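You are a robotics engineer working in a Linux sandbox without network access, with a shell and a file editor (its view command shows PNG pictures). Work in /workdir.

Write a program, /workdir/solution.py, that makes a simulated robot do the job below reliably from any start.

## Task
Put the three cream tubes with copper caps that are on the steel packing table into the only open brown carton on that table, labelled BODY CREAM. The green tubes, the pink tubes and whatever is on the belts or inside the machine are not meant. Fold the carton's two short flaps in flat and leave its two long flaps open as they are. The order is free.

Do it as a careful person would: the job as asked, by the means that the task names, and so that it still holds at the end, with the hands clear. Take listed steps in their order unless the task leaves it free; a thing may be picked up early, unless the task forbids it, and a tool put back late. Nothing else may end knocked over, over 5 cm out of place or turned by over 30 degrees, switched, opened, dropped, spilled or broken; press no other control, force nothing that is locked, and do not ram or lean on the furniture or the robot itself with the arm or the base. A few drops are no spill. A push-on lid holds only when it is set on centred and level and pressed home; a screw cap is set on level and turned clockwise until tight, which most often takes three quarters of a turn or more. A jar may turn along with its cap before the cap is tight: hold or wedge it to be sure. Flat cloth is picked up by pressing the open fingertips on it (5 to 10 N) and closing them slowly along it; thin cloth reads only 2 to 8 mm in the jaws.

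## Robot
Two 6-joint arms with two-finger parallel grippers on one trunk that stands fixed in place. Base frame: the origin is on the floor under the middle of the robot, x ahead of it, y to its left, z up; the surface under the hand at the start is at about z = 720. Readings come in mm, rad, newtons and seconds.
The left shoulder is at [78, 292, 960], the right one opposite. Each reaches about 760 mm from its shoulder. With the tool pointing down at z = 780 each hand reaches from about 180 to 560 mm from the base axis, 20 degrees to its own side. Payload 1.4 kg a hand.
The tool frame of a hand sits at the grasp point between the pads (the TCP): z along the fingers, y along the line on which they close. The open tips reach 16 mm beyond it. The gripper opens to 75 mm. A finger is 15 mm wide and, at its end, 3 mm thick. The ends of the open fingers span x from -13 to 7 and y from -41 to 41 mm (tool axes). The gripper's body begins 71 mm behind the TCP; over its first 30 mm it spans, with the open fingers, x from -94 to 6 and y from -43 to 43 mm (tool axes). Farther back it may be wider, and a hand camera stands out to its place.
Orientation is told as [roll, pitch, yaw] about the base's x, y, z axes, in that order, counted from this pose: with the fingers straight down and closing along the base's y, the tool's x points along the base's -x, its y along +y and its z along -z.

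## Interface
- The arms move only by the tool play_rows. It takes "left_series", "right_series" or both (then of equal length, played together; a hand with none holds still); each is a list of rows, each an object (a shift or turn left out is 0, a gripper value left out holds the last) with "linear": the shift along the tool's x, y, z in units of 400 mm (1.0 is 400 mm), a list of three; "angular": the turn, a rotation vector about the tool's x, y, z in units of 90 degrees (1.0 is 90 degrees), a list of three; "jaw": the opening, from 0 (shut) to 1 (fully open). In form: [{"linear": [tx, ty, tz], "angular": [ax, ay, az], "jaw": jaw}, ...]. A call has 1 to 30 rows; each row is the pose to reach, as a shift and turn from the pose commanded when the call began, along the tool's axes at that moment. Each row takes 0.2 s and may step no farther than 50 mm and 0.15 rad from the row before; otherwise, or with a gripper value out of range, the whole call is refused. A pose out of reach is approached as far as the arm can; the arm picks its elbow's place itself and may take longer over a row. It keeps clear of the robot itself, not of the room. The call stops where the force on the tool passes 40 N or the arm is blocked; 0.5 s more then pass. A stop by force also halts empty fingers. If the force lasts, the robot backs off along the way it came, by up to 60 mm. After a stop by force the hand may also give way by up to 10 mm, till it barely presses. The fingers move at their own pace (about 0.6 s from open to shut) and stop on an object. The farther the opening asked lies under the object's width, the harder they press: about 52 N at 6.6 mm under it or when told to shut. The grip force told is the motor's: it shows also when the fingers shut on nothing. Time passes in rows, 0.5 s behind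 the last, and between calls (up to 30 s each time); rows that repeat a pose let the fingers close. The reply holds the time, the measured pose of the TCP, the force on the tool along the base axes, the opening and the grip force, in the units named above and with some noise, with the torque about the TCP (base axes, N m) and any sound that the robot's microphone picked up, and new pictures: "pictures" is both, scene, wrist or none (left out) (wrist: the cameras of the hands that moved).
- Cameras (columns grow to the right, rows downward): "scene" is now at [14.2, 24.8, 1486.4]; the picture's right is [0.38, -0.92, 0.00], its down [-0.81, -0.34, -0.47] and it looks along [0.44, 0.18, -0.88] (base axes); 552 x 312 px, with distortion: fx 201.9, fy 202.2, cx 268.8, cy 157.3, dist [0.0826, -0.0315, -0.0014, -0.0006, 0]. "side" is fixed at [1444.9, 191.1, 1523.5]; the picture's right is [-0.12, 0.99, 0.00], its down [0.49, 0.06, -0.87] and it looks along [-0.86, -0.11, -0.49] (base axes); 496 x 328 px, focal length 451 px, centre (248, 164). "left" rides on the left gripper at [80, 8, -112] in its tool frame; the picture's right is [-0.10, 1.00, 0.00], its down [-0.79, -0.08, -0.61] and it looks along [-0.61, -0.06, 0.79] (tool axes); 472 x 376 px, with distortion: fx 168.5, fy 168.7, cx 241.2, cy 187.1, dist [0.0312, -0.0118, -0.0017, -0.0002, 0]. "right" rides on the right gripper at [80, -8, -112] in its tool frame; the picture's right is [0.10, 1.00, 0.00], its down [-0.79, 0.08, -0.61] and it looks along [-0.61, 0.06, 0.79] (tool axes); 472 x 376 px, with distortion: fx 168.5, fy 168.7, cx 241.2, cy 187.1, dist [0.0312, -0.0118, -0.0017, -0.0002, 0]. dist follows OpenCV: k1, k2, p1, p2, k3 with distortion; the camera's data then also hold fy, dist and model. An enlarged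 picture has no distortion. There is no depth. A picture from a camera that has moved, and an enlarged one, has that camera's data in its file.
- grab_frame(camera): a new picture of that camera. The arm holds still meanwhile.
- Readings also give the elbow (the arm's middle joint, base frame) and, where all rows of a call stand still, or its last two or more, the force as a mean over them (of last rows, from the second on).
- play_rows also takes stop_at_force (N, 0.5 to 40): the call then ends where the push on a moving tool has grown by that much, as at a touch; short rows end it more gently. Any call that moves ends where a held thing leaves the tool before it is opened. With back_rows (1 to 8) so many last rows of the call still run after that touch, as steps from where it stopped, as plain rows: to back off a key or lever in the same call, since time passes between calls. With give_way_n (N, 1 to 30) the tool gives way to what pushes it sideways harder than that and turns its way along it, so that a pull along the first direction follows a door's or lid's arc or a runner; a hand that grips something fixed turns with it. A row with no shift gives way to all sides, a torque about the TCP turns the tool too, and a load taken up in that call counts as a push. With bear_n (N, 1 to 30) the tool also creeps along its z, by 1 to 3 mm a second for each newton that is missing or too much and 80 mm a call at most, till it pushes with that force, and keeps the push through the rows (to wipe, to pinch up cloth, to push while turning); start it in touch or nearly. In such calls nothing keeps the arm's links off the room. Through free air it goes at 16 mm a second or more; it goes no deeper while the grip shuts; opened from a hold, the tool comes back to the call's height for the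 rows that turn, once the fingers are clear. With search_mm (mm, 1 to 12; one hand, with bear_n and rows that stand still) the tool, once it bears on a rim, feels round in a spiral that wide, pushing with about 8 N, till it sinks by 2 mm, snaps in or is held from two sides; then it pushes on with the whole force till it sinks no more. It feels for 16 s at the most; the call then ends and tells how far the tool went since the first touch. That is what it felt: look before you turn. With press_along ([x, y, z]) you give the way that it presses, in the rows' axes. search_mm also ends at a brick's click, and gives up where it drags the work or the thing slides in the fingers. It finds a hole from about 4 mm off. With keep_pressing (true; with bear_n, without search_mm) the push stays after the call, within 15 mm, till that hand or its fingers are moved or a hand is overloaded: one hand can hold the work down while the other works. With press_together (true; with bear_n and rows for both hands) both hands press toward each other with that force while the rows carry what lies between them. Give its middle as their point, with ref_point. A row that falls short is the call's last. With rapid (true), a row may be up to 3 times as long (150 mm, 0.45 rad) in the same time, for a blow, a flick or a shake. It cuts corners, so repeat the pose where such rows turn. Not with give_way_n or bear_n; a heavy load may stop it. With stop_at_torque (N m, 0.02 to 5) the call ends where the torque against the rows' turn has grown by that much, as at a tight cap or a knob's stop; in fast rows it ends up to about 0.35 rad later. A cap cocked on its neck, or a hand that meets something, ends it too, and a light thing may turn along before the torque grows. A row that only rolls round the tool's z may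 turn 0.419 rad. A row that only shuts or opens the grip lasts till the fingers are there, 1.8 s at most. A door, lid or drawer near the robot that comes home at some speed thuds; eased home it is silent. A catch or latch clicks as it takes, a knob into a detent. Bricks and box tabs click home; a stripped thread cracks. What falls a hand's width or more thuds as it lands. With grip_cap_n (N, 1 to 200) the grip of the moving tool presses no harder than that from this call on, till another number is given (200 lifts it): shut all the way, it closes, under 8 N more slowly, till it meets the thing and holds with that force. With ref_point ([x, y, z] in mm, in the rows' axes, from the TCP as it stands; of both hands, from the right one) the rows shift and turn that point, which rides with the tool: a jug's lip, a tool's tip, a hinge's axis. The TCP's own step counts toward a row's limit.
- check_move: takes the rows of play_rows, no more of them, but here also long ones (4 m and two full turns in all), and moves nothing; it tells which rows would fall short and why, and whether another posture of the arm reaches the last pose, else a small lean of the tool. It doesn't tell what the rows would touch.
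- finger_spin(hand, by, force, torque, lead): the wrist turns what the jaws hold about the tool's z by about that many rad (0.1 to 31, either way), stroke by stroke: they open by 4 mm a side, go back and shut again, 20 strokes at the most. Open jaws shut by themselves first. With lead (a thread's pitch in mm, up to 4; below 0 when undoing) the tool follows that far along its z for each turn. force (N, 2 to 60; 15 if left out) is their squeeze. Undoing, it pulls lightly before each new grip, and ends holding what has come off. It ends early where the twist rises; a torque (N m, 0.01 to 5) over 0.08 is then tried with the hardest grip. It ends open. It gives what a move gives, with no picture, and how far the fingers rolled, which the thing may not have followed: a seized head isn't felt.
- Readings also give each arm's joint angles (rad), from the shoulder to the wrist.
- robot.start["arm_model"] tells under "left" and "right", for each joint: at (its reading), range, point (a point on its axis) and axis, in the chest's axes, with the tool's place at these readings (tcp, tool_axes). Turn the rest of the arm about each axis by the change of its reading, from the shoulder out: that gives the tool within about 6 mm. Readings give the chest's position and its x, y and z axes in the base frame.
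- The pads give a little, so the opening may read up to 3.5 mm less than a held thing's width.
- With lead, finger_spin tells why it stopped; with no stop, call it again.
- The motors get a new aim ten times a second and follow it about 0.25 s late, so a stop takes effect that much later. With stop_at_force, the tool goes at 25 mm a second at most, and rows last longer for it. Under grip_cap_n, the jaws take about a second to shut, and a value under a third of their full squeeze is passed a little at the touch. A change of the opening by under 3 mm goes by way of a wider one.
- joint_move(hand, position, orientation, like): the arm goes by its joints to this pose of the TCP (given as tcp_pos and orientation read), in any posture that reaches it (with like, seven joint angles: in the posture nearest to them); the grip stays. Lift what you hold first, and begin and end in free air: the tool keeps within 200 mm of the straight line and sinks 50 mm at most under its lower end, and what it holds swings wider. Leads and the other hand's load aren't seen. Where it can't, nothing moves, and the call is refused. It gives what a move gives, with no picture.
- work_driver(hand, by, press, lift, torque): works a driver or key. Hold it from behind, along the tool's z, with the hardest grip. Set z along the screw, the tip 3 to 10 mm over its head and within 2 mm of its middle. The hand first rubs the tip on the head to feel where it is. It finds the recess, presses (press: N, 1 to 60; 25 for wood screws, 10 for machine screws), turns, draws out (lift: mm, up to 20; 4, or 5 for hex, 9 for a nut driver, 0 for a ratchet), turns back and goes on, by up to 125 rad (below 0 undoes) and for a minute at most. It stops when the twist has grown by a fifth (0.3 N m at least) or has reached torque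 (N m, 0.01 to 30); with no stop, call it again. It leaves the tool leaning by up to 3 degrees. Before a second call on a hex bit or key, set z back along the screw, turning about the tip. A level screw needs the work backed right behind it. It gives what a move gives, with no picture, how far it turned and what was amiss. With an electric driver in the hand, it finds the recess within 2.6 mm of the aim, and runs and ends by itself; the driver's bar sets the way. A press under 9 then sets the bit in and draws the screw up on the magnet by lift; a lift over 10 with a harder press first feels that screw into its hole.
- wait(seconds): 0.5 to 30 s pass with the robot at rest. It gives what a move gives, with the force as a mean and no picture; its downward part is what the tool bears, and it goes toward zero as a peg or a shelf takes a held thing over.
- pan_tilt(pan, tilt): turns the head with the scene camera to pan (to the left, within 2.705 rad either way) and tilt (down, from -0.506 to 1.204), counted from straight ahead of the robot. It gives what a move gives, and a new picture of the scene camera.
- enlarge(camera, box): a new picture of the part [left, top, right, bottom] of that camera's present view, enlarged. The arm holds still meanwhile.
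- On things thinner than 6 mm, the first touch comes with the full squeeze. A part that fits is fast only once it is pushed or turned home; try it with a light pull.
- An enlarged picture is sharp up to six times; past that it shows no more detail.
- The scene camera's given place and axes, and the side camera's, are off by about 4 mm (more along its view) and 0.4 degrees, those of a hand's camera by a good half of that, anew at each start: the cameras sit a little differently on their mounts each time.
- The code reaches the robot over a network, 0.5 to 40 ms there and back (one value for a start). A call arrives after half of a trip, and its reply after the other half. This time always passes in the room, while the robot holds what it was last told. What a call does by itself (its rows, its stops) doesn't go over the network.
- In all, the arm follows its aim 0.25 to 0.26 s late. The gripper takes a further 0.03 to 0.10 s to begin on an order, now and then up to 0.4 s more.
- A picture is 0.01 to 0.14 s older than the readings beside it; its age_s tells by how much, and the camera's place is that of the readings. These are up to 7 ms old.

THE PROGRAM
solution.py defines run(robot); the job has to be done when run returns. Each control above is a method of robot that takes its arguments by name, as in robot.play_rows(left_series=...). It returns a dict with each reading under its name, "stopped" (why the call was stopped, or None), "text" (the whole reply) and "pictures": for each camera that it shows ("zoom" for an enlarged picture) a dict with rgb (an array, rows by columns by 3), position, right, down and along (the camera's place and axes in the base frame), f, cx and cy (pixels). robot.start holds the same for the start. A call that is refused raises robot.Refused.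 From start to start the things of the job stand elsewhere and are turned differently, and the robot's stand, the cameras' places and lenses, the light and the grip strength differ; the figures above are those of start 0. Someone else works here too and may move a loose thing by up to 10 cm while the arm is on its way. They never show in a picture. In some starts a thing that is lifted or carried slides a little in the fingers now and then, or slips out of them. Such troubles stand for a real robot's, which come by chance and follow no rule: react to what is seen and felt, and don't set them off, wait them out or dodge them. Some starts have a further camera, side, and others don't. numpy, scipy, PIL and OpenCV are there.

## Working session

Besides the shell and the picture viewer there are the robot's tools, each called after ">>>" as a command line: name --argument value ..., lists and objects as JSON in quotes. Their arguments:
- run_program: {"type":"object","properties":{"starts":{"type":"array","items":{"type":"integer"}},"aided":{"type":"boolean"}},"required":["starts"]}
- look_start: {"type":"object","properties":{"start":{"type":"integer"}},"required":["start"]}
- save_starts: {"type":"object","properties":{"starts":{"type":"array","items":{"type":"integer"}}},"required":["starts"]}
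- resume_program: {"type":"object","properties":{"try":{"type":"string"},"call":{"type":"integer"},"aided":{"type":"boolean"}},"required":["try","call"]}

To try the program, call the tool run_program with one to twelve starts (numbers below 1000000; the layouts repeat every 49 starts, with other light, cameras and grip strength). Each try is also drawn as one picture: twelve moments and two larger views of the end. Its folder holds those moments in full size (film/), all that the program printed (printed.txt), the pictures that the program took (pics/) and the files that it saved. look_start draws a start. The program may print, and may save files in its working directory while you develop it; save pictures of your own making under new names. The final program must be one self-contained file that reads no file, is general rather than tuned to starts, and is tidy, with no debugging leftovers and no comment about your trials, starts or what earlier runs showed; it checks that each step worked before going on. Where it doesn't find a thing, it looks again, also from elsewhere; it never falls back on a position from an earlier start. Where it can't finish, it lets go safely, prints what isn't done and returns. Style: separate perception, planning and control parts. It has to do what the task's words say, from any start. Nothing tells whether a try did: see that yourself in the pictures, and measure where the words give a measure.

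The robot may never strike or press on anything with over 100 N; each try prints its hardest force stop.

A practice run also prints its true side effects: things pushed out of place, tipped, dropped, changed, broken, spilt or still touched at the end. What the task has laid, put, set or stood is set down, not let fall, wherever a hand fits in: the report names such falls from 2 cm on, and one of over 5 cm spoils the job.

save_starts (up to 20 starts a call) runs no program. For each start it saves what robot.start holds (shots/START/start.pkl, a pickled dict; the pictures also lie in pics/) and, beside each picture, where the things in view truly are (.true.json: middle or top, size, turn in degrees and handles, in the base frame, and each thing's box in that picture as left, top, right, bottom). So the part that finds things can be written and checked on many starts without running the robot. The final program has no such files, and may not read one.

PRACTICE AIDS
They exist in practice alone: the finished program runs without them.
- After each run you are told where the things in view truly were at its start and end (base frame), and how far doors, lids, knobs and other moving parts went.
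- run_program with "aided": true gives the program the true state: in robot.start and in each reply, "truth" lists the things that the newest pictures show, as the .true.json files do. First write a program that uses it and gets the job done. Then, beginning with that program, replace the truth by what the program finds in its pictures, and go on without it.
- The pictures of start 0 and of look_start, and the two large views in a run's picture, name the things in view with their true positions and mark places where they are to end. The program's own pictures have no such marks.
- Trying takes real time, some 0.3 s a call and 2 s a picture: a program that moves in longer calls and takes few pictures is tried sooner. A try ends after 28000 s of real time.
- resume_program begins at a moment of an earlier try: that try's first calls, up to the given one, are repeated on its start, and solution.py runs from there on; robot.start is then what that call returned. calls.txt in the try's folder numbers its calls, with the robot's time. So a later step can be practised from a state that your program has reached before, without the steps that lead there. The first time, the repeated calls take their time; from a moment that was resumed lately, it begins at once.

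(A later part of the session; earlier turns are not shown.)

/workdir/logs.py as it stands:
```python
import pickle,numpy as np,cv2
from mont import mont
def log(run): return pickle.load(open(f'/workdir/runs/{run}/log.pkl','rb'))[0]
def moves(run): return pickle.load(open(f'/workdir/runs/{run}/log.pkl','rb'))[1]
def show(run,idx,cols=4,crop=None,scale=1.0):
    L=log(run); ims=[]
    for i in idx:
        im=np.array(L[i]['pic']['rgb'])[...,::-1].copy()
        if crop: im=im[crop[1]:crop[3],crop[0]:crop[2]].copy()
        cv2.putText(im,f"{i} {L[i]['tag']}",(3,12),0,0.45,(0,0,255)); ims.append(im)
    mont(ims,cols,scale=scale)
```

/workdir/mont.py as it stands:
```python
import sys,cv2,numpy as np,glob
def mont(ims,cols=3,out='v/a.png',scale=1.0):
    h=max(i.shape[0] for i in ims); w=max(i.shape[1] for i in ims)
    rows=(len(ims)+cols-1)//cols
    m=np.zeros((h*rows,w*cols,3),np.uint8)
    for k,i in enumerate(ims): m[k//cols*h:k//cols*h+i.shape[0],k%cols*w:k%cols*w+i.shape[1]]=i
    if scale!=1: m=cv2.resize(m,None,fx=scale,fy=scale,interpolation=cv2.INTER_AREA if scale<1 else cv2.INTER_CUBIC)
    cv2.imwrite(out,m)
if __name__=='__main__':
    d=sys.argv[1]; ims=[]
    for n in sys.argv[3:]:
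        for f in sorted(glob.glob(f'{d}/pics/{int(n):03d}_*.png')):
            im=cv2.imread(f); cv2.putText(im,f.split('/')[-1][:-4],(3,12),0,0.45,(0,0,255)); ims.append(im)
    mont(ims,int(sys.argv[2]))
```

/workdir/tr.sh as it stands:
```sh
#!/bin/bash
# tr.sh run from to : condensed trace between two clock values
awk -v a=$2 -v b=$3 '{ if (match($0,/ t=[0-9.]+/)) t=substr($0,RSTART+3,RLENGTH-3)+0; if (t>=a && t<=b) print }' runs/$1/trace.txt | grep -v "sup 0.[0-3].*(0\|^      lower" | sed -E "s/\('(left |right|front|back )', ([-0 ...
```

```bash
cd /workdir && python3 -c "
from logs import *
show('019_start86',[54,55,56,57,58,59,60,61],cols=4,scale=1.0)
"; ./tr.sh 019_start86 300 450 150 | grep -v "TRUE\|^ swing\|^ #.*carton" | head -70
```

```text
 travel left t=307.3 p=[426.3 320.3 852.8] lag=[-1.3 -3.1 -5. ] o=59.9 
 #54 tube [424.9 302.2] -90.5 bias [-1.1 2.6 -2. 3.2 0.9 -3. ] sup 0.99/45 
 pick left t=309.5 p=[426.3 286.9 778.4] lag=[-1.5 -0.4 -3.6] o=59.9 
 #55 tube [424.9 302.3] -90.5 bias [-1.1 2.4 -2.3 2.8 0.8 -2.9] sup 0.75/8 
Looking again: the tube is not where it was
 withdraw left t=311.1 p=[422.3 317.2 842.9] lag=[ 2.8 -0.1 4.9] o=59.9 
 travel left t=315.0 p=[ 200.8 522.8 1016.4] lag=[-1.9 -0.2 1.6] o=59.9 
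SURVEY carton [423.2 100.6] -90.6 flaps [-80.4 -83. -34.1 -34.9] loose [] filled 2 (7.2s)
 travel left t=331.9 p=[407.2 110.1 967.9] lag=[ 2. -1.8 -3.1] o=74.8 
 filling 0.60 
 travel left t=339.0 p=[ 197.1 518.1 1016.1] lag=[0.4 2.1 1. ] o=74.8 
 travel left t=344.0 p=[462. 348.8 966.1] lag=[ 2.3 -0.4 -3.2] o=74.8 
 #64 tube [425.1 302.2] -90.7 bias [-3.6 2.6 -0.1 2.6 -2.9 -3. ] sup 0.99/53 
 travel left t=350.2 p=[ 198.2 522.9 1017.6] lag=[-1.8 -0.3 2.3] o=74.8 
PLAN total 2 flaps [-80.4 -83. ] left cost 2 tube [425.1 302.2] flip False place 15 pitch -5 tilt -0 Slot(lane=0, lift=16.0) end 0 (3.1s)
 travel left t=357.9 p=[427.1 320.6 853.1] lag=[-1.9 -3.5 -5.3] o=59.9 
 #65 tube [425.1 302. ] -90.5 bias [-0.9 2.6 -2.2 3.1 0.7 -3.1] sup 1.00/45 
 pick left t=360.1 p=[427.5 286.9 780.6] lag=[-2.5 -0.5 -5.9] o=59.9 
 #66 tube [425.2 302. ] -90.6 bias [-1.3 2.6 -2.3 3. 0.9 -2.6] sup 0.82/10 
Looking again: the tube is not where it was
 withdraw left t=361.7 p=[422.5 314.4 843. ] lag=[2.9 2.7 4.8] o=59.9 
 travel left t=365.6 p=[ 200.4 520.9 1013.8] lag=[-1.3 1.7 4. ] o=59.9 
SURVEY carton [423.3 100.6] -90.6 flaps [-80.4 -83. -33.8 -34.9] loose [] filled 2 (5.9s)
SWINGPLAN side 0 to 90 right cost 14 (2.1s)
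SWINGPLAN side 1 to 90 left cost 13 (1.6s)
SWINGPLAN side 1 to 90 left cost 13 (1.6s)
 travel left t=386.4 p=[426.4 304.5 853.1] lag=[-0.7 -3.1 -3.6] o=0.0 
 adapted cost 9 
 push_flap left t=391.0 p=[424.8 231. 886.1] lag=[-0.1 -0.5 3. ] o=0.0 
 push_flap left t=393.4 p=[424.3 179.6 889.3] lag=[-0.1 -1.4 1.6] o=0.0 
 push_flap left t=395.4 p=[425.3 153.4 868.5] lag=[-1.4 -1.3 -5.9] o=0.0 
 push_flap left t=396.9 p=[425.5 146.6 852.9] lag=[-1.2 -0.6 -5.4] o=0.0 
 push_flap left t=397.8 p=[426.2 145.7 846.5] lag=[-1.6 -0.7 -5. ] o=0.0 ['heard: thud']
 withdraw left t=399.5 p=[421.1 148.4 897. ] lag=[2.8 0.3 7.2] o=0.0 
 travel left t=403.9 p=[ 194.1 520.4 1014.8] lag=[-0.1 1.8 2.5] o=0.0 
 #83 tube [423.8 299.6] -90.1  sup 0.89/64 
SURVEY carton [422.9 100.9] -90.5 flaps [-80.4 92. -34.3 -34.6] loose [[424, 300]] filled 2 (2.6s)
PLAN total 326 flaps [-80.4 92. ] left cost 326 tube [423.8 299.6] flip False place -6 pitch -20 tilt 6 Slot(lane=0, lift=16.0) end 0 (4.4s)
PLAN total 4 flaps [-80.4 -80. ] left cost 4 tube [423.8 299.6] flip False place 11 pitch -10 tilt -0 Slot(lane=0, lift=16.0) end 1 (3.2s)
SWINGPLAN side 1 to -80 left cost 88 (1.9s)
 travel left t=424.8 p=[384.7 92.3 847.8] lag=[ 0.3 -1.7 -3. ] o=0.0 
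 adapted cost 93 
 push_flap left t=430.2 p=[393. 146.8 878.7] lag=[-0.3 1.5 4.2] o=0.0 
 push_flap left t=433.0 p=[393. 198. 893.7] lag=[0.5 1.6 3.2] o=0.0 
 push_flap left t=435.0 p=[393.2 232.7 871. ] lag=[0.7 2.4 1.5] o=0.0 
 push_flap left t=436.4 p=[393.6 240.5 860.2] lag=[0.3 1.1 1.2] o=0.0 
 push_flap left t=437.4 p=[395.6 243. 858.4] lag=[-1.4 0.7 -1.4] o=0.0 
 withdraw left t=439.0 p=[392.5 240. 906.1] lag=[ 1.6 -3.8 6. ] o=0.0 
 travel left t=443.3 p=[ 197.5 518.5 1014.2] lag=[-1.2 2.1 3.5] o=0.0 
 #92 tube [424.2 299. ] -89.8  sup 0.92/40 
SURVEY carton [423.2 100.5] -90.6 flaps [-80. -78.9 -33.9 -34.8] loose [[424, 299]] filled 2 (3.0s)
PLAN total 5 flaps [-80. -78.9] left cost 5 tube [424.2 299. ] flip False place 10 pitch -13 tilt 0 Slot(lane=0, lift=16.0) end 0 (4.3s)
```

View /workdir/v/a.png

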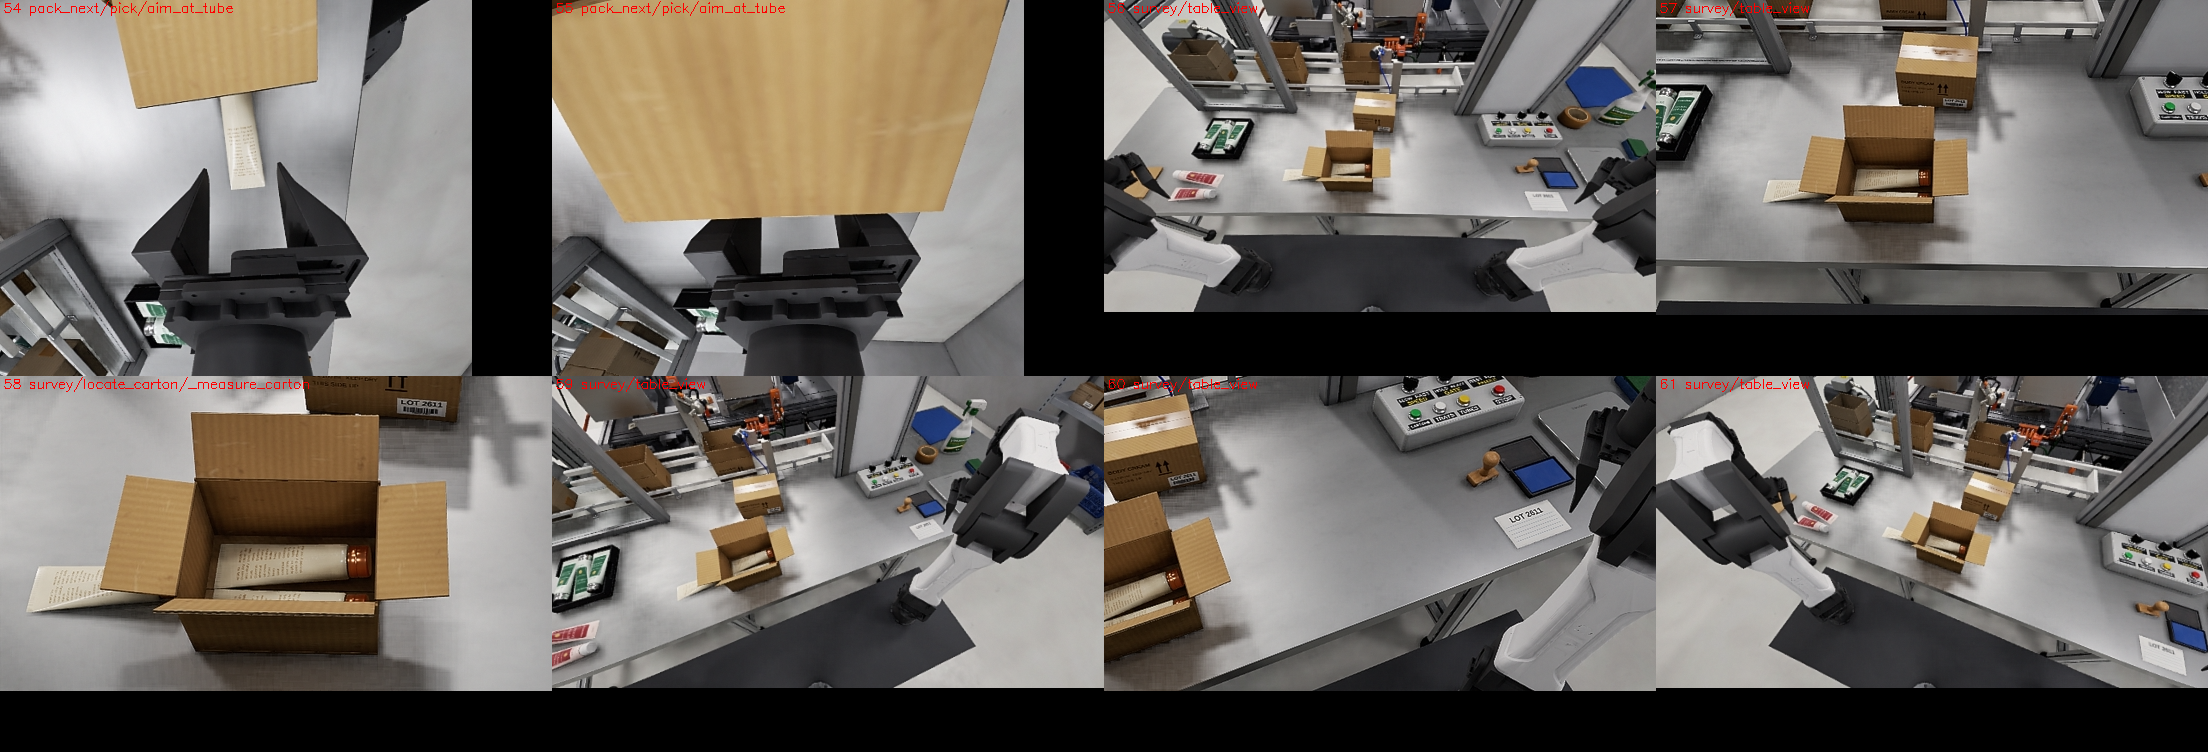

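```bash
cd /workdir && wc -l src/* && cat src/00_head.py src/10_geometry.py
```

```text
   10 src/00_head.py
  225 src/10_geometry.py
  462 src/20_perception.py
  408 src/30_planning.py
  124 src/40_control.py
  298 src/50_job.py
 1527 total
"""Packs the three cream tubes into the open carton and folds its two short flaps in flat."""

from collections import Counter
from dataclasses import dataclass
from itertools import permutations

import cv2
import numpy as np
from scipy.spatial.transform import Rotation

# ======================================================================================
# Geometry: poses, shapes and a small optimiser (mm and rad, base frame)
# ======================================================================================

UP = np.array([0.0, 0.0, 1.0])
TOOL_DOWN = np.diag([-1.0, 1.0, -1.0])
LEVER = 100.0  # a turn counts as the way that it moves a point this far from its axis
TABLE_Z = 720.0


def unit(v):
    return v / np.maximum(np.linalg.norm(v, axis=-1, keepdims=True), 1e-9)


def dot(a, b):
    return np.sum(a * b, axis=-1)


def wrap(angle):
    return (angle + np.pi) % (2 * np.pi) - np.pi


def excess(value):
    return np.maximum(value, 0.0)


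def vector(x, y, z):
    return np.stack(np.broadcast_arrays(x, y, z), axis=-1).astype(float)


def rotation(turn):
    turn = np.array(turn, float)
    return Rotation.from_rotvec(turn.reshape(-1, 3)).as_matrix().reshape(turn.shape + (3,))


def turn_of(matrix):
    return Rotation.from_matrix(matrix.reshape(-1, 3, 3)).as_rotvec().reshape(matrix.shape[:-1])


def about(axis, angle):
    return rotation(np.multiply.outer(angle, np.eye(3)["xyz".index(axis)]))


def flat(*parts):
    """Joins residuals that share their first axis."""
    return np.concatenate([np.reshape(part, (len(part), -1)) for part in parts], axis=1)


class Pose:
    """One rigid pose or an array of them."""

    def __init__(self, p, R):
        p, R = np.asarray(p, float), np.asarray(R, float)
        shape = np.broadcast_shapes(p.shape[:-1], R.shape[:-2])
        self.p, self.R = np.broadcast_to(p, shape + (3,)), np.broadcast_to(R, shape + (3, 3))

    def __getitem__(self, index):
        return Pose(self.p[index], self.R[index])

    def __len__(self):
        return len(self.p)

    def __matmul__(self, other):
        return Pose(self.p + dot(self.R, other.p[..., None, :]), self.R @ other.R)

    def inverse(self):
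        back = np.swapaxes(self.R, -1, -2)
        return Pose(-dot(back, self.p[..., None, :]), back)

    def outward(self, points):
        return points @ np.swapaxes(self.R, -1, -2) + self.p[..., None, :]

    def inward(self, points):
        return (points - self.p[..., None, :]) @ self.R

    def shifted(self, shift):
        return Pose(self.p + shift, self.R)

    def moved(self, step):
        """Shifted by step[:3] and turned about its own origin by step[3:] / LEVER."""
        return Pose(self.p + step[..., :3], rotation(step[..., 3:] / LEVER) @ self.R)

    def step_to(self, other):
        turn = turn_of(other.R @ np.swapaxes(self.R, -1, -2))
        return np.concatenate([other.p - self.p, LEVER * turn], axis=-1)

    def toward(self, other, share):
        return self.moved(np.asarray(share)[..., None] * self.step_to(other))

    def heading(self):
        return np.arctan2(self.R[..., 1, 0], self.R[..., 0, 0])

    @staticmethod
    def stack(poses, axis=0):
        shape = np.broadcast_shapes(*(pose.p.shape[:-1] for pose in poses))
        return Pose(np.stack([np.broadcast_to(pose.p, shape + (3,)) for pose in poses], axis),
                    np.stack([np.broadcast_to(pose.R, shape + (3, 3)) for pose in poses], axis))


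def minimise(residuals, x, iterations=40):
    """Damped least squares; residuals maps a batch of parameter rows to rows of residuals."""
    x = np.array(x, float)
    eye, probe, damping = np.eye(len(x)), 0.02, 0.1
    for _ in range(iterations):
        r = residuals(np.vstack([x, x + probe * eye]))
        cost, slope = r[0] @ r[0], (r[1:] - r[0]) / probe
        normal, gradient = slope @ slope.T, slope @ r[0]
        dampings = damping * np.array([0.02, 0.2, 1.0, 6.0, 50.0, 600.0])
        trials = np.array([x - np.linalg.solve(normal + d * eye, gradient) for d in dampings])
        costs = np.sum(residuals(trials) ** 2, axis=1)
        best = np.argmin(costs)
        if costs[best] >= cost:
            break
        x, damping, gain, cost = trials[best], max(dampings[best], 1e-4), cost - costs[best], costs[best]
        if gain < 3e-4 * cost:
            break
    return x, cost


class Tube:
    """The tube's shape. Its x axis runs from the crimp to the cap, y along the crimp."""

    HALF_LENGTH, SHOULDER, CAP_RADIUS, RADIUS, HALF_CRIMP = 84.0, 61.0, 17.0, 18.5, 28.0
    REST_HEIGHT, REST_PITCH = 10.8, np.radians(7.2)

    @classmethod
    def section(cls, x):
        """Half width and half thickness at x."""
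        knots = [-cls.HALF_LENGTH, cls.SHOULDER - 1, cls.SHOULDER + 1]
        return (np.interp(x, knots, [cls.HALF_CRIMP, cls.RADIUS, cls.CAP_RADIUS]),
                np.interp(x, knots, [1.0, cls.RADIUS, cls.CAP_RADIUS]))

    @classmethod
    def surface(cls, rings=7, around=8):
        x = np.linspace(-cls.HALF_LENGTH, cls.HALF_LENGTH, rings)[:, None]
        angle = np.arange(around) * 2 * np.pi / around
        wide, thick = cls.section(x)
        return vector(x, wide * np.cos(angle), thick * np.sin(angle)).reshape(-1, 3)

    @classmethod
    def lying(cls, x, y, heading, support=TABLE_Z):
        return Pose(vector(x, y, support + cls.REST_HEIGHT), about("z", heading) @ about("y", -cls.REST_PITCH))

    @classmethod
    def distance(cls, pose, points):
        local = pose.inward(points)
        wide, thick = cls.section(local[..., 0])
        across = np.hypot(excess(np.abs(local[..., 1]) - wide + thick), local[..., 2]) - thick
        return np.maximum(across, np.abs(local[..., 0]) - cls.HALF_LENGTH)


class Carton:
    """The open carton. A flap's angle is 0 when it stands upright and 90 degrees when it lies folded in flat."""

    SHORT_SIDES, LONG_SIDES = (0, 1), (2, 3)  # by the flaps that they bear
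    OUTWARD = np.array([[1.0, 0, 0], [-1, 0, 0], [0, 1, 0], [0, -1, 0]])
    HINGE_OUT = np.array([93.6, 93.6, 69.6, 69.6])
    HINGE_UP = np.array([111.4, 111.4, 114.6, 114.6])
    HALF_FLAP = np.array([64.3, 64.3, 93.0, 93.0])
    FLAP, BOARD, FLOOR, HEIGHT = 67.8, 2.6, 6.0, 113.0
    HALF_INSIDE = np.array([92.0, 68.0])
    FLOOR_Z, RIM_Z = TABLE_Z + FLOOR, TABLE_Z + HEIGHT
    OPEN = np.radians(-35.0)

    def __init__(self, x, y, heading, flaps=(OPEN,) * 4):
        self.x, self.y, self.heading, self.flaps = x, y, heading, np.array(flaps, float)
        self.pose = Pose(vector(x, y, TABLE_Z), about("z", heading))

    def with_flap(self, side, angle):
        return Carton(self.x, self.y, self.heading, np.where(np.arange(4) == side, angle, self.flaps))

    def flap_frame(self, side, angle):
        """At the hinge's middle: x out of the outer face, y along the hinge, z toward the free edge."""
        out = self.OUTWARD[side]
        upright = np.column_stack([out, np.cross(UP, out), UP])
        hinge = self.HINGE_OUT[side] * out + self.HINGE_UP[side] * UP
        return self.pose @ Pose(hinge, upright @ about("y", -np.asarray(angle)))

    def side_distance(self, side, points, angle=None):
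        """Distance to a wall and its flap, the room under the flap counted as solid."""
        angle = self.flaps[side] if angle is None else angle
        local, out, half = self.pose.inward(points), self.OUTWARD[side], self.BOARD / 2
        r, z = local @ out - self.HINGE_OUT[side], local[..., 2] - self.HINGE_UP[side]
        tip_r, tip_z = -self.FLAP * np.sin(angle), self.FLAP * np.cos(angle)
        beside = np.maximum(min(tip_r, 0) - r, r - max(tip_r, 0)) - half
        above = np.maximum(z - max(tip_z, 0), np.sign(angle) * (r * np.cos(angle) + z * np.sin(angle))) - half
        beyond = np.abs(local @ np.cross(UP, out)) - self.HALF_FLAP[side]
        return np.maximum(np.maximum(beside, above), beyond)

    def holds(self, points, margin=0.0):
        return np.all(np.abs(self.pose.inward(points)[..., :2]) < self.HALF_INSIDE + margin, axis=-1)


class Hand:
    """The outline of gripper and camera, in the tool frame."""

    FULL_OPENING = 75.0
    TIP, CAMERA = np.array([2.0, 0.0, 16.0]), np.array([80.0, 0.0, -112.0])
    FINGER_EDGE = np.array([(8, 16), (-4, 16), (-17, 2), (-30, -12), (-50, -33), (-70, -46), (-94, -52), (-94, -70),
                            (-44, -62), (8, -70), (8, -55), (8, -33), (8, -12), (8, 2)], float)

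    @classmethod
    def fingers(cls, opening):
        x, z = cls.FINGER_EDGE.T
        outer = opening / 2 + np.interp(z, [-55, -12, 16], [26, 7, 3])
        return np.vstack([vector(x, outer, z), vector(x, -outer, z)])

    @classmethod
    def parts(cls, opening):
        """Convex parts that together cover the hand in its own camera's picture."""
        x, z = cls.FINGER_EDGE.T
        outer, inner = cls.fingers(opening)[:len(x)], vector(x, opening / 2, z)
        pieces = [np.vstack([outer[chosen], inner[chosen]]) for chosen in (z > -13, z < -11)]
        body = [(x, y, z) for x in (-94, 8) for y in (-45, 45) for z in (-58, -90)] + [(-15, 0, -145)]
        return pieces + [piece * [1, -1, 1] for piece in pieces] + [np.array(body, float)]

    @classmethod
    def outline(cls, opening):
        ring = np.arange(8) * np.pi / 4
        body = [(x, y, z) for x in (-94, -44, 6) for y in (-43, 43) for z in (-71, -87)]
        body += [(-94, y, -107) for y in (-15, 15)]
        camera = [(x, y, z) for x, z in ((72, -121), (88, -137), (104, -121), (90, -105)) for y in (-20, 20)]
        camera += [(x, 0, -116) for x in range(0, 72, 14)]
        motor = [vector(-44 + 29 * np.cos(ring), 29 * np.sin(ring), z) for z in (-115, -145)]
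        return np.vstack([cls.fingers(opening), body, camera] + motor)
```

```bash
cd /workdir && cat src/20_perception.py
```

```text
# ======================================================================================
# Perception: finding the carton and the tubes, and fitting their outlines to pictures
# ======================================================================================

CREAM, COPPER, BROWN = range(3)


def ramp(value, low, high):
    return np.clip((value - low) / (high - low), 0.0, 1.0)


def sample(image, pixels):
    """Reads an image between its pixels; 0 outside of it."""
    grid = np.clip(pixels, -9, 9999).astype(np.float32).reshape(-1, pixels.shape[-2], 2)
    return cv2.remap(image, grid, None, cv2.INTER_LINEAR).reshape(pixels.shape[:-1] + image.shape[2:])


class View:
    """A picture with its camera. A hand's camera is given with the tool's reading and the bias of it."""

    def __init__(self, picture, tool=None, bias=np.zeros(6)):
        left, _, right = np.linalg.svd(np.column_stack([picture["right"], picture["down"], picture["along"]]))
        camera = Pose(picture["position"], left @ right)
        self.carrier, self.bias = camera if tool is None else tool, bias
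        self.mount = self.carrier.inverse() @ camera
        self.focal = np.array([picture["f"], picture.get("fy", picture["f"])])
        self.centre, self.distortion = np.array([picture["cx"], picture["cy"]]), picture.get("dist", np.zeros(5))
        self._read_colours(np.asarray(picture["rgb"], np.float32))
        self.clear = np.ones(self.stuff.shape[:2], np.float32)

    @staticmethod
    def _tint(rgb, grey):
        """How much warmer each pixel is than steel of its brightness, with the washing out of highlights undone.

        The steel's own colour is fitted as a cast of the camera plus one of the light, which fades toward white."""
        level, warmth = rgb.mean(-1), rgb[..., 0] - rgb[..., 2]
        room = np.maximum(1 - level / max(1.03 * np.percentile(level, 99.8), 235.0), 0.03)
        casts = np.dstack([level, -250 * room * np.log(room)])
        known, seen, weight = casts[grey][::7], warmth[grey][::7], 1.0
        for _ in range(12):
            weighted = known * np.reshape(weight, (-1, 1))
            cast = np.linalg.solve(weighted.T @ known + 30 * len(known) ** 0.5 * np.eye(2) + np.eye(2), weighted.T @ seen)
            weight = 1 / (1 + ((seen - known @ cast) / 2) ** 2)
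        return (warmth - casts @ cast) / (3 * casts[..., 1] + 30)

    def _read_colours(self, rgb):
        """Balances the white on the steel, then rates each pixel as cream, copper and cardboard."""
        rgb = cv2.GaussianBlur(rgb, (0, 0), 0.7)
        shares = rgb / (rgb.sum(-1, keepdims=True) + 1e-3)
        grey = (rgb.min(-1) > 50) & (np.abs(shares[..., 0] - shares[..., 2]) < 0.06)
        tint = self._tint(rgb, grey)
        if grey.mean() > 0.08:
            rgb = rgb / (3 * np.median(shares[grey], axis=0))
        total = rgb.sum(-1) + 30
        warm, red = (rgb[..., 0] - rgb[..., 2]) / total, (rgb[..., 0] - rgb[..., 1]) / total
        self.brightness, self.warmth = total / 3, (rgb[..., 0] - rgb[..., 2] + 6) / (total - 20)
        self.stuff = np.dstack([ramp(tint, 0.022, 0.048) * ramp(warm, 0.2, 0.14) * ramp(total, 160, 280),
                                ramp(red, 0.14, 0.2) * ramp(warm - red, 0.0, 0.03),
                                ramp(warm, 0.1, 0.17)]).astype(np.float32)
        self.contrast = np.dstack([np.log(total + 30), 0.3 * np.arcsinh(tint / 0.07) * ramp(total, 60, 200),
                                   2.5 * red]).astype(np.float32)

    def camera(self, shift=0.0):
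        return self.carrier.moved(self.bias + shift) @ self.mount

    def project(self, points, shift=0.0):
        local = self.camera(shift).inward(points)
        ahead = local[..., :2] / np.maximum(local[..., 2:], 1.0)
        (k1, k2, p1, p2, k3), (x, y) = self.distortion, np.moveaxis(np.clip(ahead, -2, 2), -1, 0)
        r2 = np.minimum(x * x + y * y, 3.3)
        skew = np.stack([2 * p1 * x * y + p2 * (r2 + 2 * x * x), 2 * p2 * x * y + p1 * (r2 + 2 * y * y)], axis=-1)
        return self.centre + self.focal * (ahead * (1 + r2 * (k1 + r2 * (k2 + r2 * k3)))[..., None] + skew)

    def _silhouette(self, points, margin):
        mask = np.zeros(self.clear.shape, np.uint8)
        hull = cv2.convexHull(np.clip(self.project(points), -3000, 3000).round().astype(np.int32))
        cv2.fillConvexPoly(mask, hull, 1)
        return cv2.polylines(mask, [hull], True, 1, 2 * margin) > 0

    def hide_hand(self, opening):
        """Marks the dark pixels about where the camera's own hand must be as blocking the view."""
        tool = self.carrier.moved(self.bias)
        zone = np.any([self._silhouette(tool.outward(part), 6) for part in Hand.parts(opening)], axis=0)
        dark = self.brightness < np.where(self.stuff[..., BROWN] < 0.5, 110, 45)
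        self.clear[cv2.dilate((zone & dark).astype(np.uint8), np.ones((3, 3))) > 0] = 0

    def hide_held(self, hold):
        self.clear[self._silhouette((self.carrier.moved(self.bias) @ hold).outward(Tube.surface()), 4)] = 0

    def box_around(self, points, margin=1.15):
        pixels = self.project(points)
        middle, half = (pixels.max(0) + pixels.min(0)) / 2, margin * np.ptp(pixels, axis=0) / 2
        box = np.clip([middle - half, middle + half], 0, np.array(self.clear.shape[::-1]) - 1)
        return [int(round(value)) for value in box.ravel()]


@dataclass
class Outline:
    """Points on the visible edges of a model. locate gives their pixels for rows of parameters."""

    locate: object
    inward: np.ndarray
    stuff: np.ndarray

    def evidence(self, view, pixels, reach):
        """How well each place across each edge looks like that edge, and whether it is in view."""
        across = np.arange(-reach - 3, reach + 4)[:, None] * self.inward[:, None]
        along = np.arange(-2, 3)[:, None, None, None] * (self.inward[:, None, ::-1] * [1, -1])
        places = pixels[:, None] + across + along
        contrast, clear = sample(view.contrast, places).mean(0), sample(view.clear, places).min(0)
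        stuffs = sample(view.stuff, places).mean(0)
        stuff = stuffs[np.arange(len(pixels)), :, self.stuff]
        step = np.linalg.norm(contrast[:, 2:] - contrast[:, :-2], axis=-1)
        ridge = step[:, 2:-2] / np.maximum(np.maximum(step[:, :-4], step[:, 4:]), step[:, 2:-2] + 1e-6)
        edge = ramp(step[:, 2:-2], 0.03, 0.16) * ridge ** 2 * (0.75 + 0.25 * ramp(step[:, 2:-2], 0.1, 0.6))
        paler = ramp(contrast[:, 6:, 0] - contrast[:, :-6, 0], 0.04, 0.16) * (1 - stuffs[:, 6:, BROWN])
        own = np.maximum(stuff[:, 6:], 0.7 * paler * (self.stuff == CREAM)[:, None])
        own_ground = np.where(self.stuff == BROWN, 0.25, 0.65)[:, None] * stuff[:, :-6]
        seen = np.minimum(clear[:, 1:-5], clear[:, 5:-1]) > 0.99
        return edge * (0.2 + 0.8 * own) * (1 - own_ground), seen


@dataclass
class Fit:
    """Fitted parameters, their standard errors, and the share of the visible outline that the picture bears out."""

    x: np.ndarray
    error: np.ndarray
    support: float
    count: int


def fit_outline(view, trace, spread, reach):
    """Finds the parameters, expected within spread of 0, whose outline lies on the picture's edges.

    Many random starts slide down ever sharper blurs of the edge evidence; the best one is polished."""
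    spread = np.asarray(spread, float)
    eye, x, random = np.eye(len(spread)), np.zeros(len(spread)), np.random.default_rng(0)
    for reach, starts in ((reach, 160), (max(reach // 3, 5), 40), (4, 1), (3, 1)):
        outline = trace(x * spread)
        if len(outline.stuff) < 8:
            return Fit(x * spread, spread, 0.0, 0)
        pixels = outline.locate((x + 0.01 * np.vstack([0 * x, eye])) * spread)
        slope = dot(pixels[1:] - pixels[0], outline.inward).T / 0.01
        evidence, seen = outline.evidence(view, pixels[0], reach)
        offsets, index = np.arange(-reach, reach + 1), np.arange(len(slope))
        scatter = random.normal(size=(starts, len(x))) * np.linspace(0, 1.4, starts)[:, None]
        wide = np.sqrt(np.mean((scatter @ slope.T) ** 2, axis=1, keepdims=True))
        tries = x + scatter * np.minimum(1, 0.6 * reach / (wide + 1e-6))

        def lookup(table):
            at = np.clip((tries - x) @ slope.T + reach, 0, 2 * reach - 1e-6)
            low = at.astype(int)
            return table[index, low] + (at - low) * (table[index, low + 1] - table[index, low])

        for blur in np.repeat(np.geomspace(max(reach / 6, 1.2), 1.0, 5), 3):
            kernel = np.exp(-0.5 * ((offsets[:, None] - offsets) / blur) ** 2)
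            mass = (evidence * seen) @ kernel + 1e-9
            target = lookup((evidence * seen * offsets) @ kernel / mass) + slope @ x
            weight = lookup(mass ** 2 / (mass ** 2 + 0.5)) / (1.5 + blur) ** 2
            normal = np.swapaxes(slope * weight[..., None], 1, 2) @ slope + eye
            tries = np.linalg.solve(normal, ((weight * target) @ slope)[..., None])[..., 0]
        match = lookup(np.where(seen, np.minimum(mass / 1.3, 1), 0.3))
        best = np.argmax(match.sum(1) - 0.5 * np.sum(tries ** 2, axis=1))
        visible = lookup(seen.astype(float))[best] > 0.5
        x = tries[best]
    error = np.sqrt(np.diag(np.linalg.inv(normal[best]))) * spread
    return Fit(x * spread, error, match[best, visible].sum() / max(visible.sum(), 1), visible.sum())


# ---- the carton

class CartonModel:
    """The carton as eight plates: four flaps, and four walls that hang from the same hinges."""

    HALF_WIDTH = np.r_[Carton.HALF_FLAP, Carton.HINGE_OUT[::-1]]
    LENGTH = np.r_[[Carton.FLAP] * 4, Carton.HINGE_UP]

    @staticmethod
    def plates(x, y, heading, flaps):
        """The frames of the plates, along a new last axis."""
        carton = Carton(x, y, heading)
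        return Pose.stack([carton.flap_frame(side, flaps[..., side]) for side in range(4)]
                          + [carton.flap_frame(side, np.pi) for side in range(4)], axis=np.ndim(x))

    @classmethod
    def of(cls, carton):
        return cls.plates(carton.x, carton.y, carton.heading, carton.flaps)

    @classmethod
    def border(cls):
        """Points round the plates: their plate, their place in its frame, and the way into it."""
        rows = []
        for plate, (half, length) in enumerate(zip(cls.HALF_WIDTH, cls.LENGTH)):
            ends = ((length, -1, 11), (0, 1, 9)) if plate < 4 else ((length, -1, 5),)
            rows += [(plate, 0, y, z, 0, 0, way) for z, way, n in ends for y in np.linspace(6 - half, half - 6, n)]
            rows += [(plate, 0, way * half, z, 0, -way, 0) for way in (-1, 1)
                     for z in np.linspace(8, length - 6, 6 if plate < 4 else 3)]
        rows = np.array(rows)
        return rows[:, 0].astype(int), rows[:, 1:4], rows[:, 4:]

    @classmethod
    def hidden(cls, plates, eye, points):
        """Whether a plate stands between the eye and each point."""
        start, end = plates.inward(eye[None]), plates.inward(points)
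        share = start[..., 0] / (start[..., 0] - end[..., 0] + 1e-9)
        hit = start + share[..., None] * (end - start)
        return np.any((share > 0) & ((1 - share) * np.linalg.norm(points - eye, axis=-1) > 9)
                      & (np.abs(hit[..., 1]) < cls.HALF_WIDTH[:, None] + 2)
                      & (np.abs(2 * hit[..., 2] - cls.LENGTH[:, None]) < cls.LENGTH[:, None] + 4), axis=0)

    @classmethod
    def outline(cls, view, carton, x, flap=None):
        """All visible edges, or those that move with one flap.

        x changes the hand's bias (6), the carton's place and heading (3) and its flaps (4)."""
        def plates(x):
            return cls.plates(carton.x + x[..., 6], carton.y + x[..., 7], carton.heading + x[..., 8],
                              carton.flaps + x[..., 9:])

        plate, local, inward = cls.border()
        frames, camera = plates(x), view.camera(x[:6])
        local[:, 0] = Carton.BOARD / 2 * np.sign(frames.inward(camera.p[None])[plate, 0, 0])
        points = frames[plate].outward(np.stack([local, local + inward, local + np.cross([1, 0, 0], inward)], axis=1))
        pixels = view.project(points, x[:6])
        normal = unit(pixels[:, 2] - pixels[:, 0])[:, ::-1] * [1, -1]
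        normal *= np.sign(dot(normal, pixels[:, 1] - pixels[:, 0]))[:, None]
        keep = (~cls.hidden(frames, camera.p, points[:, 0]) & (flap is None or (plate == flap) & (local[:, 2] > 0))
                & (camera.inward(points[:, 0])[:, 2] > 25)
                & np.all(np.abs(pixels[:, 0] - view.centre) < np.array(view.clear.shape[::-1]) * 0.7, axis=1))

        def locate(x):
            return view.project(plates(x)[:, plate[keep]].outward(local[keep, None])[..., 0, :], x[:, :6])

        return Outline(locate, normal[keep], np.full(keep.sum(), BROWN))


def flap_evidence(view, carton, side, x):
    """How well each visible point on the moving edges of one flap lies on an edge in the picture."""
    outline = CartonModel.outline(view, carton, x, side)
    if len(outline.stuff) == 0:
        return np.zeros(0)
    evidence, seen = outline.evidence(view, outline.locate(x[None])[0], 2)
    return evidence.max(1)[seen[:, 2]]


def seek_flap(view, carton, side, x):
    """The flap's angle, if it is not where it was expected and the picture clearly shows it elsewhere."""
    present = flap_evidence(view, carton, side, x)
    if len(present) < 6 or present.mean() > 0.66:
        return None
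    best, needed = None, np.sum(present - 0.5) + 2.5
    for angle in np.radians(np.arange(-111, 121, 3)):
        evidence = flap_evidence(view, carton.with_flap(side, angle), side, x)
        score = np.sum(evidence - 0.5) - 1.5 * abs(angle - carton.flaps[side])
        if score > needed and np.sum(evidence - 0.62) > 0:
            best, needed = angle, score
    return best


def fit_carton(view, carton, bias_spread, pose_spread, flap_spread, reach, sought=()):
    """The carton as the picture shows it, and the fit, whose first six parameters correct the hand's bias.

    The sought flaps may stand anywhere in their hinge's range."""
    spread = np.r_[bias_spread, pose_spread, pose_spread, pose_spread / LEVER, np.broadcast_to(flap_spread, 4)]
    fit = fit_outline(view, lambda x: CartonModel.outline(view, carton, x), spread, reach)
    found = Carton(*(np.array([carton.x, carton.y, carton.heading]) + fit.x[6:9]), carton.flaps + fit.x[9:])
    expected = carton
    for side in sought if fit.support > 0.35 else ():
        angle = seek_flap(view, found, side, np.r_[fit.x[:6], np.zeros(7)])
        if angle is not None:
            carton = carton.with_flap(side, angle)
    if carton is not expected:
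        return fit_carton(view, carton, bias_spread, pose_spread, flap_spread, reach)
    return found, fit


def carton_candidates(view, like, count=6):
    """Places at which the open carton's flaps would lie on cardboard and be edged by something else."""
    x, y = np.meshgrid(np.arange(230, 760, 10.0), np.arange(-420, 480, 10.0))
    brown = cv2.GaussianBlur(view.stuff[..., BROWN], (0, 0), 1.5)
    edges = sum(np.linalg.norm(cv2.Sobel(view.contrast, -1, *way), axis=-1) for way in ((1, 0), (0, 1)))
    edges = cv2.GaussianBlur(ramp(edges, 0.3, 1.0), (0, 0), 2.0)
    middles = vector(x, y, TABLE_Z).reshape(-1, 3)
    ring = vector([60, -60, 0, 0], [0, 0, 60, -60], Carton.HEIGHT)
    middles = middles[sample(brown, view.project(middles[:, None] + ring)).mean(1) > 0.6]
    plate, local, inward = CartonModel.border()
    found = []
    for heading in like.heading + np.arange(-15, 15) * np.pi / 30 if len(middles) else ():
        frames = CartonModel.plates(0.0, 0.0, heading, like.flaps)[plate[plate < 4]]

        def read(image, inset):
            points = frames.outward((local + inset * inward)[plate < 4, None])[:, 0] - TABLE_Z * UP
            return sample(image, view.project(middles[:, None] + points)).mean(1)

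        score = read(brown, 8) - 0.6 * read(brown, -10) + 1.5 * read(edges, 0)
        found += [(score[i], *middles[i, :2], heading) for i in np.argsort(-score)[:count]]
    chosen = []
    for _, *pose in sorted(found, reverse=True):
        if all(np.hypot(pose[0] - other.x, pose[1] - other.y) > 25 or abs(wrap(2 * (pose[2] - other.heading))) > 0.45
               for other in chosen):
            chosen.append(Carton(*pose, like.flaps))
    return chosen[:count]


def carton_filling(view, carton):
    """The share of the carton's floor, as far as it is in view, that tubes cover."""
    x, y = np.meshgrid(*(np.arange(4 - half, half, 4.0) for half in Carton.HALF_INSIDE))
    points = carton.pose.outward(vector(x, y, Carton.FLOOR + 15).reshape(-1, 3))
    pixels = view.project(points)
    shown = ~CartonModel.hidden(CartonModel.of(carton), view.camera().p, points) & (sample(view.clear, pixels) > 0.99)
    return np.sum(sample(view.warmth, pixels)[shown] < 0.2) / max(shown.sum(), 1)


# ---- the tubes

class TubeModel:
    """The tube as two convex parts, whose silhouettes give its outline."""

    COSINE, SINE = np.cos(np.arange(24) * np.pi / 12), np.sin(np.arange(24) * np.pi / 12)
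    BODY = np.vstack([vector(-84.0, 28 * COSINE, 0.8 * SINE), vector(60.0, 18.4 * COSINE, 18.4 * SINE)])
    CAP = np.vstack([vector(63.0, 16.7 * COSINE, 16.7 * SINE), vector(84.3, 16.5 * COSINE, 16.5 * SINE)])

    @classmethod
    def outline(cls, view, pose_of, x, carton=None):
        """x begins with the change of the hand's bias; pose_of gives the tube's pose for rows of such parameters."""
        pose = pose_of(x[None])[0]
        eye = pose.inward(view.camera(x[:6]).p[None])[0]
        cap_in_front = eye[0] > Tube.SHOULDER
        corners = [view.project(pose.outward(part), x[:6]).astype(np.float32) for part in (cls.BODY, cls.CAP)]
        points, normals, stuff = [], [], []
        for kind, part, count in ((CREAM, cls.BODY, 56), (COPPER, cls.CAP, 28)):
            ring = cv2.convexHull(corners[kind], returnPoints=False)[:, 0]
            ring = np.r_[ring, ring[0]]
            sides = np.diff(corners[kind][ring], axis=0)
            run = np.r_[0, np.cumsum(np.linalg.norm(sides, axis=1))]
            at = np.interp((np.arange(count) + 0.5) / count * run[-1], run, np.arange(len(ring)))
            low, share = at.astype(int), (at % 1)[:, None]
            pixels = corners[kind][ring[low]] + share * sides[low]
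            other = cv2.convexHull(corners[1 - kind])
            inside = np.array([cv2.pointPolygonTest(other, pixel.tolist(), True) for pixel in pixels])
            keep = inside < -2.5 if (kind == CREAM) == cap_in_front else np.abs(inside) > (2.5 if kind == CREAM else -1)
            points.append((part[ring[low]] + share * (part[ring[low + 1]] - part[ring[low]]))[keep])
            normals.append(unit(sides[low])[keep, ::-1] * [-1, 1])
            stuff += [kind] * keep.sum()
        points, normals, stuff = np.vstack(points), np.vstack(normals), np.array(stuff, int)
        if carton:
            shown = ~CartonModel.hidden(CartonModel.of(carton), view.camera(x[:6]).p, pose.outward(points))
            points, normals, stuff = points[shown], normals[shown], stuff[shown]
        return Outline(lambda x: view.project(pose_of(x).outward(points), x[:, :6]), normals, stuff)


def fit_lying_tube(view, tube, carton, bias_spread, pose_spread, reach):
    """A tube on the table as the picture shows it, and the fit."""
    def pose_of(x):
        return Tube.lying(tube.p[0] + x[:, 6], tube.p[1] + x[:, 7], tube.heading() + x[:, 8])

    spread = np.r_[bias_spread, pose_spread, pose_spread, pose_spread / LEVER]
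    fit = fit_outline(view, lambda x: TubeModel.outline(view, pose_of, x, carton), spread, reach)
    return pose_of(fit.x[None])[0], fit


def fit_held_tube(view, hold):
    """The tube's pose in the tool frame, found near the given one; it swivels between the fingertips."""
    grip = Pose(Grasp.PAD, np.eye(3))

    def hold_of(x):
        return grip.moved(x[:, 6:]) @ (grip.inverse() @ hold)

    def pose_of(x):
        return view.carrier.moved(view.bias) @ hold_of(x)

    spread = np.r_[np.zeros(6), 7, 2.5, 5, 12, 12, 8]
    fit = fit_outline(view, lambda x: TubeModel.outline(view, pose_of, x), spread, 30)
    return hold_of(fit.x[None])[0], fit


def tube_candidates(view, carton, cell=5.0):
    """Tubes on the table, found by sliding a cream and copper footprint over the picture seen from above."""
    x, y = np.meshgrid(np.arange(120, 860, cell), np.arange(-700, 700, cell), indexing="ij")
    ground = vector(x, y, TABLE_Z + 18)
    pixels = view.project(ground)
    seen = sample(view.clear, pixels) > 0.99
    if carton:
        covered = CartonModel.hidden(CartonModel.of(carton), view.camera().p, ground.reshape(-1, 3)).reshape(seen.shape)
        seen &= ~covered & ~carton.holds(ground, 6)
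    stuff = sample(cv2.GaussianBlur(view.stuff, (0, 0), 1.0), pixels)
    cream, copper = (2 * stuff[..., CREAM] - 1) * seen, stuff[..., COPPER] * seen
    coloured, glow = np.minimum(stuff.sum(-1), 1) * seen, sample(view.contrast, pixels)[..., 0]
    patch = vector(*np.meshgrid(*[np.arange(-21, 22) * cell] * 2, indexing="ij"), 0)

    def mean(image, mask):
        return cv2.filter2D(image.astype(np.float32), -1, mask / mask.sum(), borderType=cv2.BORDER_CONSTANT)

    headings, scores = np.arange(36) * np.pi / 18, []
    for heading in headings:
        along, across, _ = np.moveaxis(patch @ about("z", heading), -1, 0)
        outside = np.maximum(np.abs(across) - Tube.section(along)[0], np.abs(along) - Tube.HALF_LENGTH)
        body, cap, around = (outside < -2) & (along < 58), (outside < -2) & (along > 63), (outside > 5) & (outside < 14)
        inner, outer = (mean(glow * seen, mask) / (mean(seen, mask) + 1e-3) for mask in (body, around))
        paler = np.clip((inner - outer) / 0.25, -1, 1) * mean(seen, body) * (mean(seen, around) > 0.2)
        capped = np.minimum(6 * mean(copper, cap), 2 * mean(seen, cap)) - mean(seen, cap)
        scores.append(0.6 * mean(cream, body) + 0.4 * paler + 0.35 * capped - 0.6 * mean(coloured, around))
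    best, score, tubes = np.argmax(scores, axis=0), np.max(scores, axis=0), []
    while score.max() > 0.58 and len(tubes) < 8:
        at = np.unravel_index(np.argmax(score), score.shape)
        tubes.append(Tube.lying(x[at], y[at], headings[best[at]]))
        score[Tube.distance(tubes[-1], ground) < 12] = 0
    return tubes


def find_tubes(view, carton, wanted):
    """The cream tubes with copper caps that lie on the table at wanted places, the surest first."""
    fits = [fit_lying_tube(view, tube, carton, np.zeros(6), 9.0, 12)
            for tube in tube_candidates(view, carton) if wanted(tube.p)]
    return distinct([tube for tube, fit in fits if fit.support > 0.65 and fit.count > 24])


def distinct(tubes):
    return [tube for i, tube in enumerate(tubes) if all(Tube.distance(other, tube.p[None]) > 5 for other in tubes[:i])]


def find_carton(view, like):
    """The open carton, wherever it stands; like gives its flaps and a heading within a quarter turn."""
    fits = [fit_carton(view, carton, np.zeros(6), 7.0, 0.06, 10) for carton in carton_candidates(view, like)]
    carton, fit = max(fits, key=lambda pair: pair[1].support * np.sqrt(pair[1].count), default=(None, None))
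    return carton if fit and fit.support > 0.5 else None


class Head:
    """The head camera, which overlooks the table while the arms are parked."""

    TILT = 1.0
    AREAS = ((-540.0, 560.0), (-700.0, 60.0), (-60.0, 700.0))

    def __init__(self, robot):
        self.robot, self.pan, self.overview = robot, None, None

    def _zoom(self, points, margin):
        reply = self.robot.enlarge(camera="scene", box=self.overview.box_around(points, margin))
        return View(reply["pictures"]["zoom"])

    def table_view(self, area):
        """Turns toward a strip of the table and enlarges it."""
        pan = 0.6 * np.arctan2(np.mean(area), 450)
        if pan != self.pan:
            self.pan, self.overview = pan, View(self.robot.pan_tilt(pan=pan, tilt=self.TILT)["pictures"]["scene"])
        return self._zoom(vector([260, 260, 800], [*area, np.mean(area)], [TABLE_Z, TABLE_Z, TABLE_Z + 100]), 1.0)

    def _measure_carton(self, guess):
        reach = vector([-150, 150, 0, 0], [0, 0, -130, 130], 170.0)
        view = self._zoom(guess.pose.outward(np.vstack([reach, reach * [0.7, 0.7, 0]])), 1.15)
        carton, fit = fit_carton(view, guess, np.zeros(6), 6.0, 0.07, 16, sought=range(4))
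        return carton if fit.support > 0.7 else None

    def locate_carton(self, view, known):
        """Measures the carton in a close view: where it last stood, else where the table view shows it."""
        carton = known and self._measure_carton(known)
        if not carton:
            guess = find_carton(view, known or Carton(0.0, 0.0, 0.0))
            carton = guess and self._measure_carton(guess)
        return carton
```

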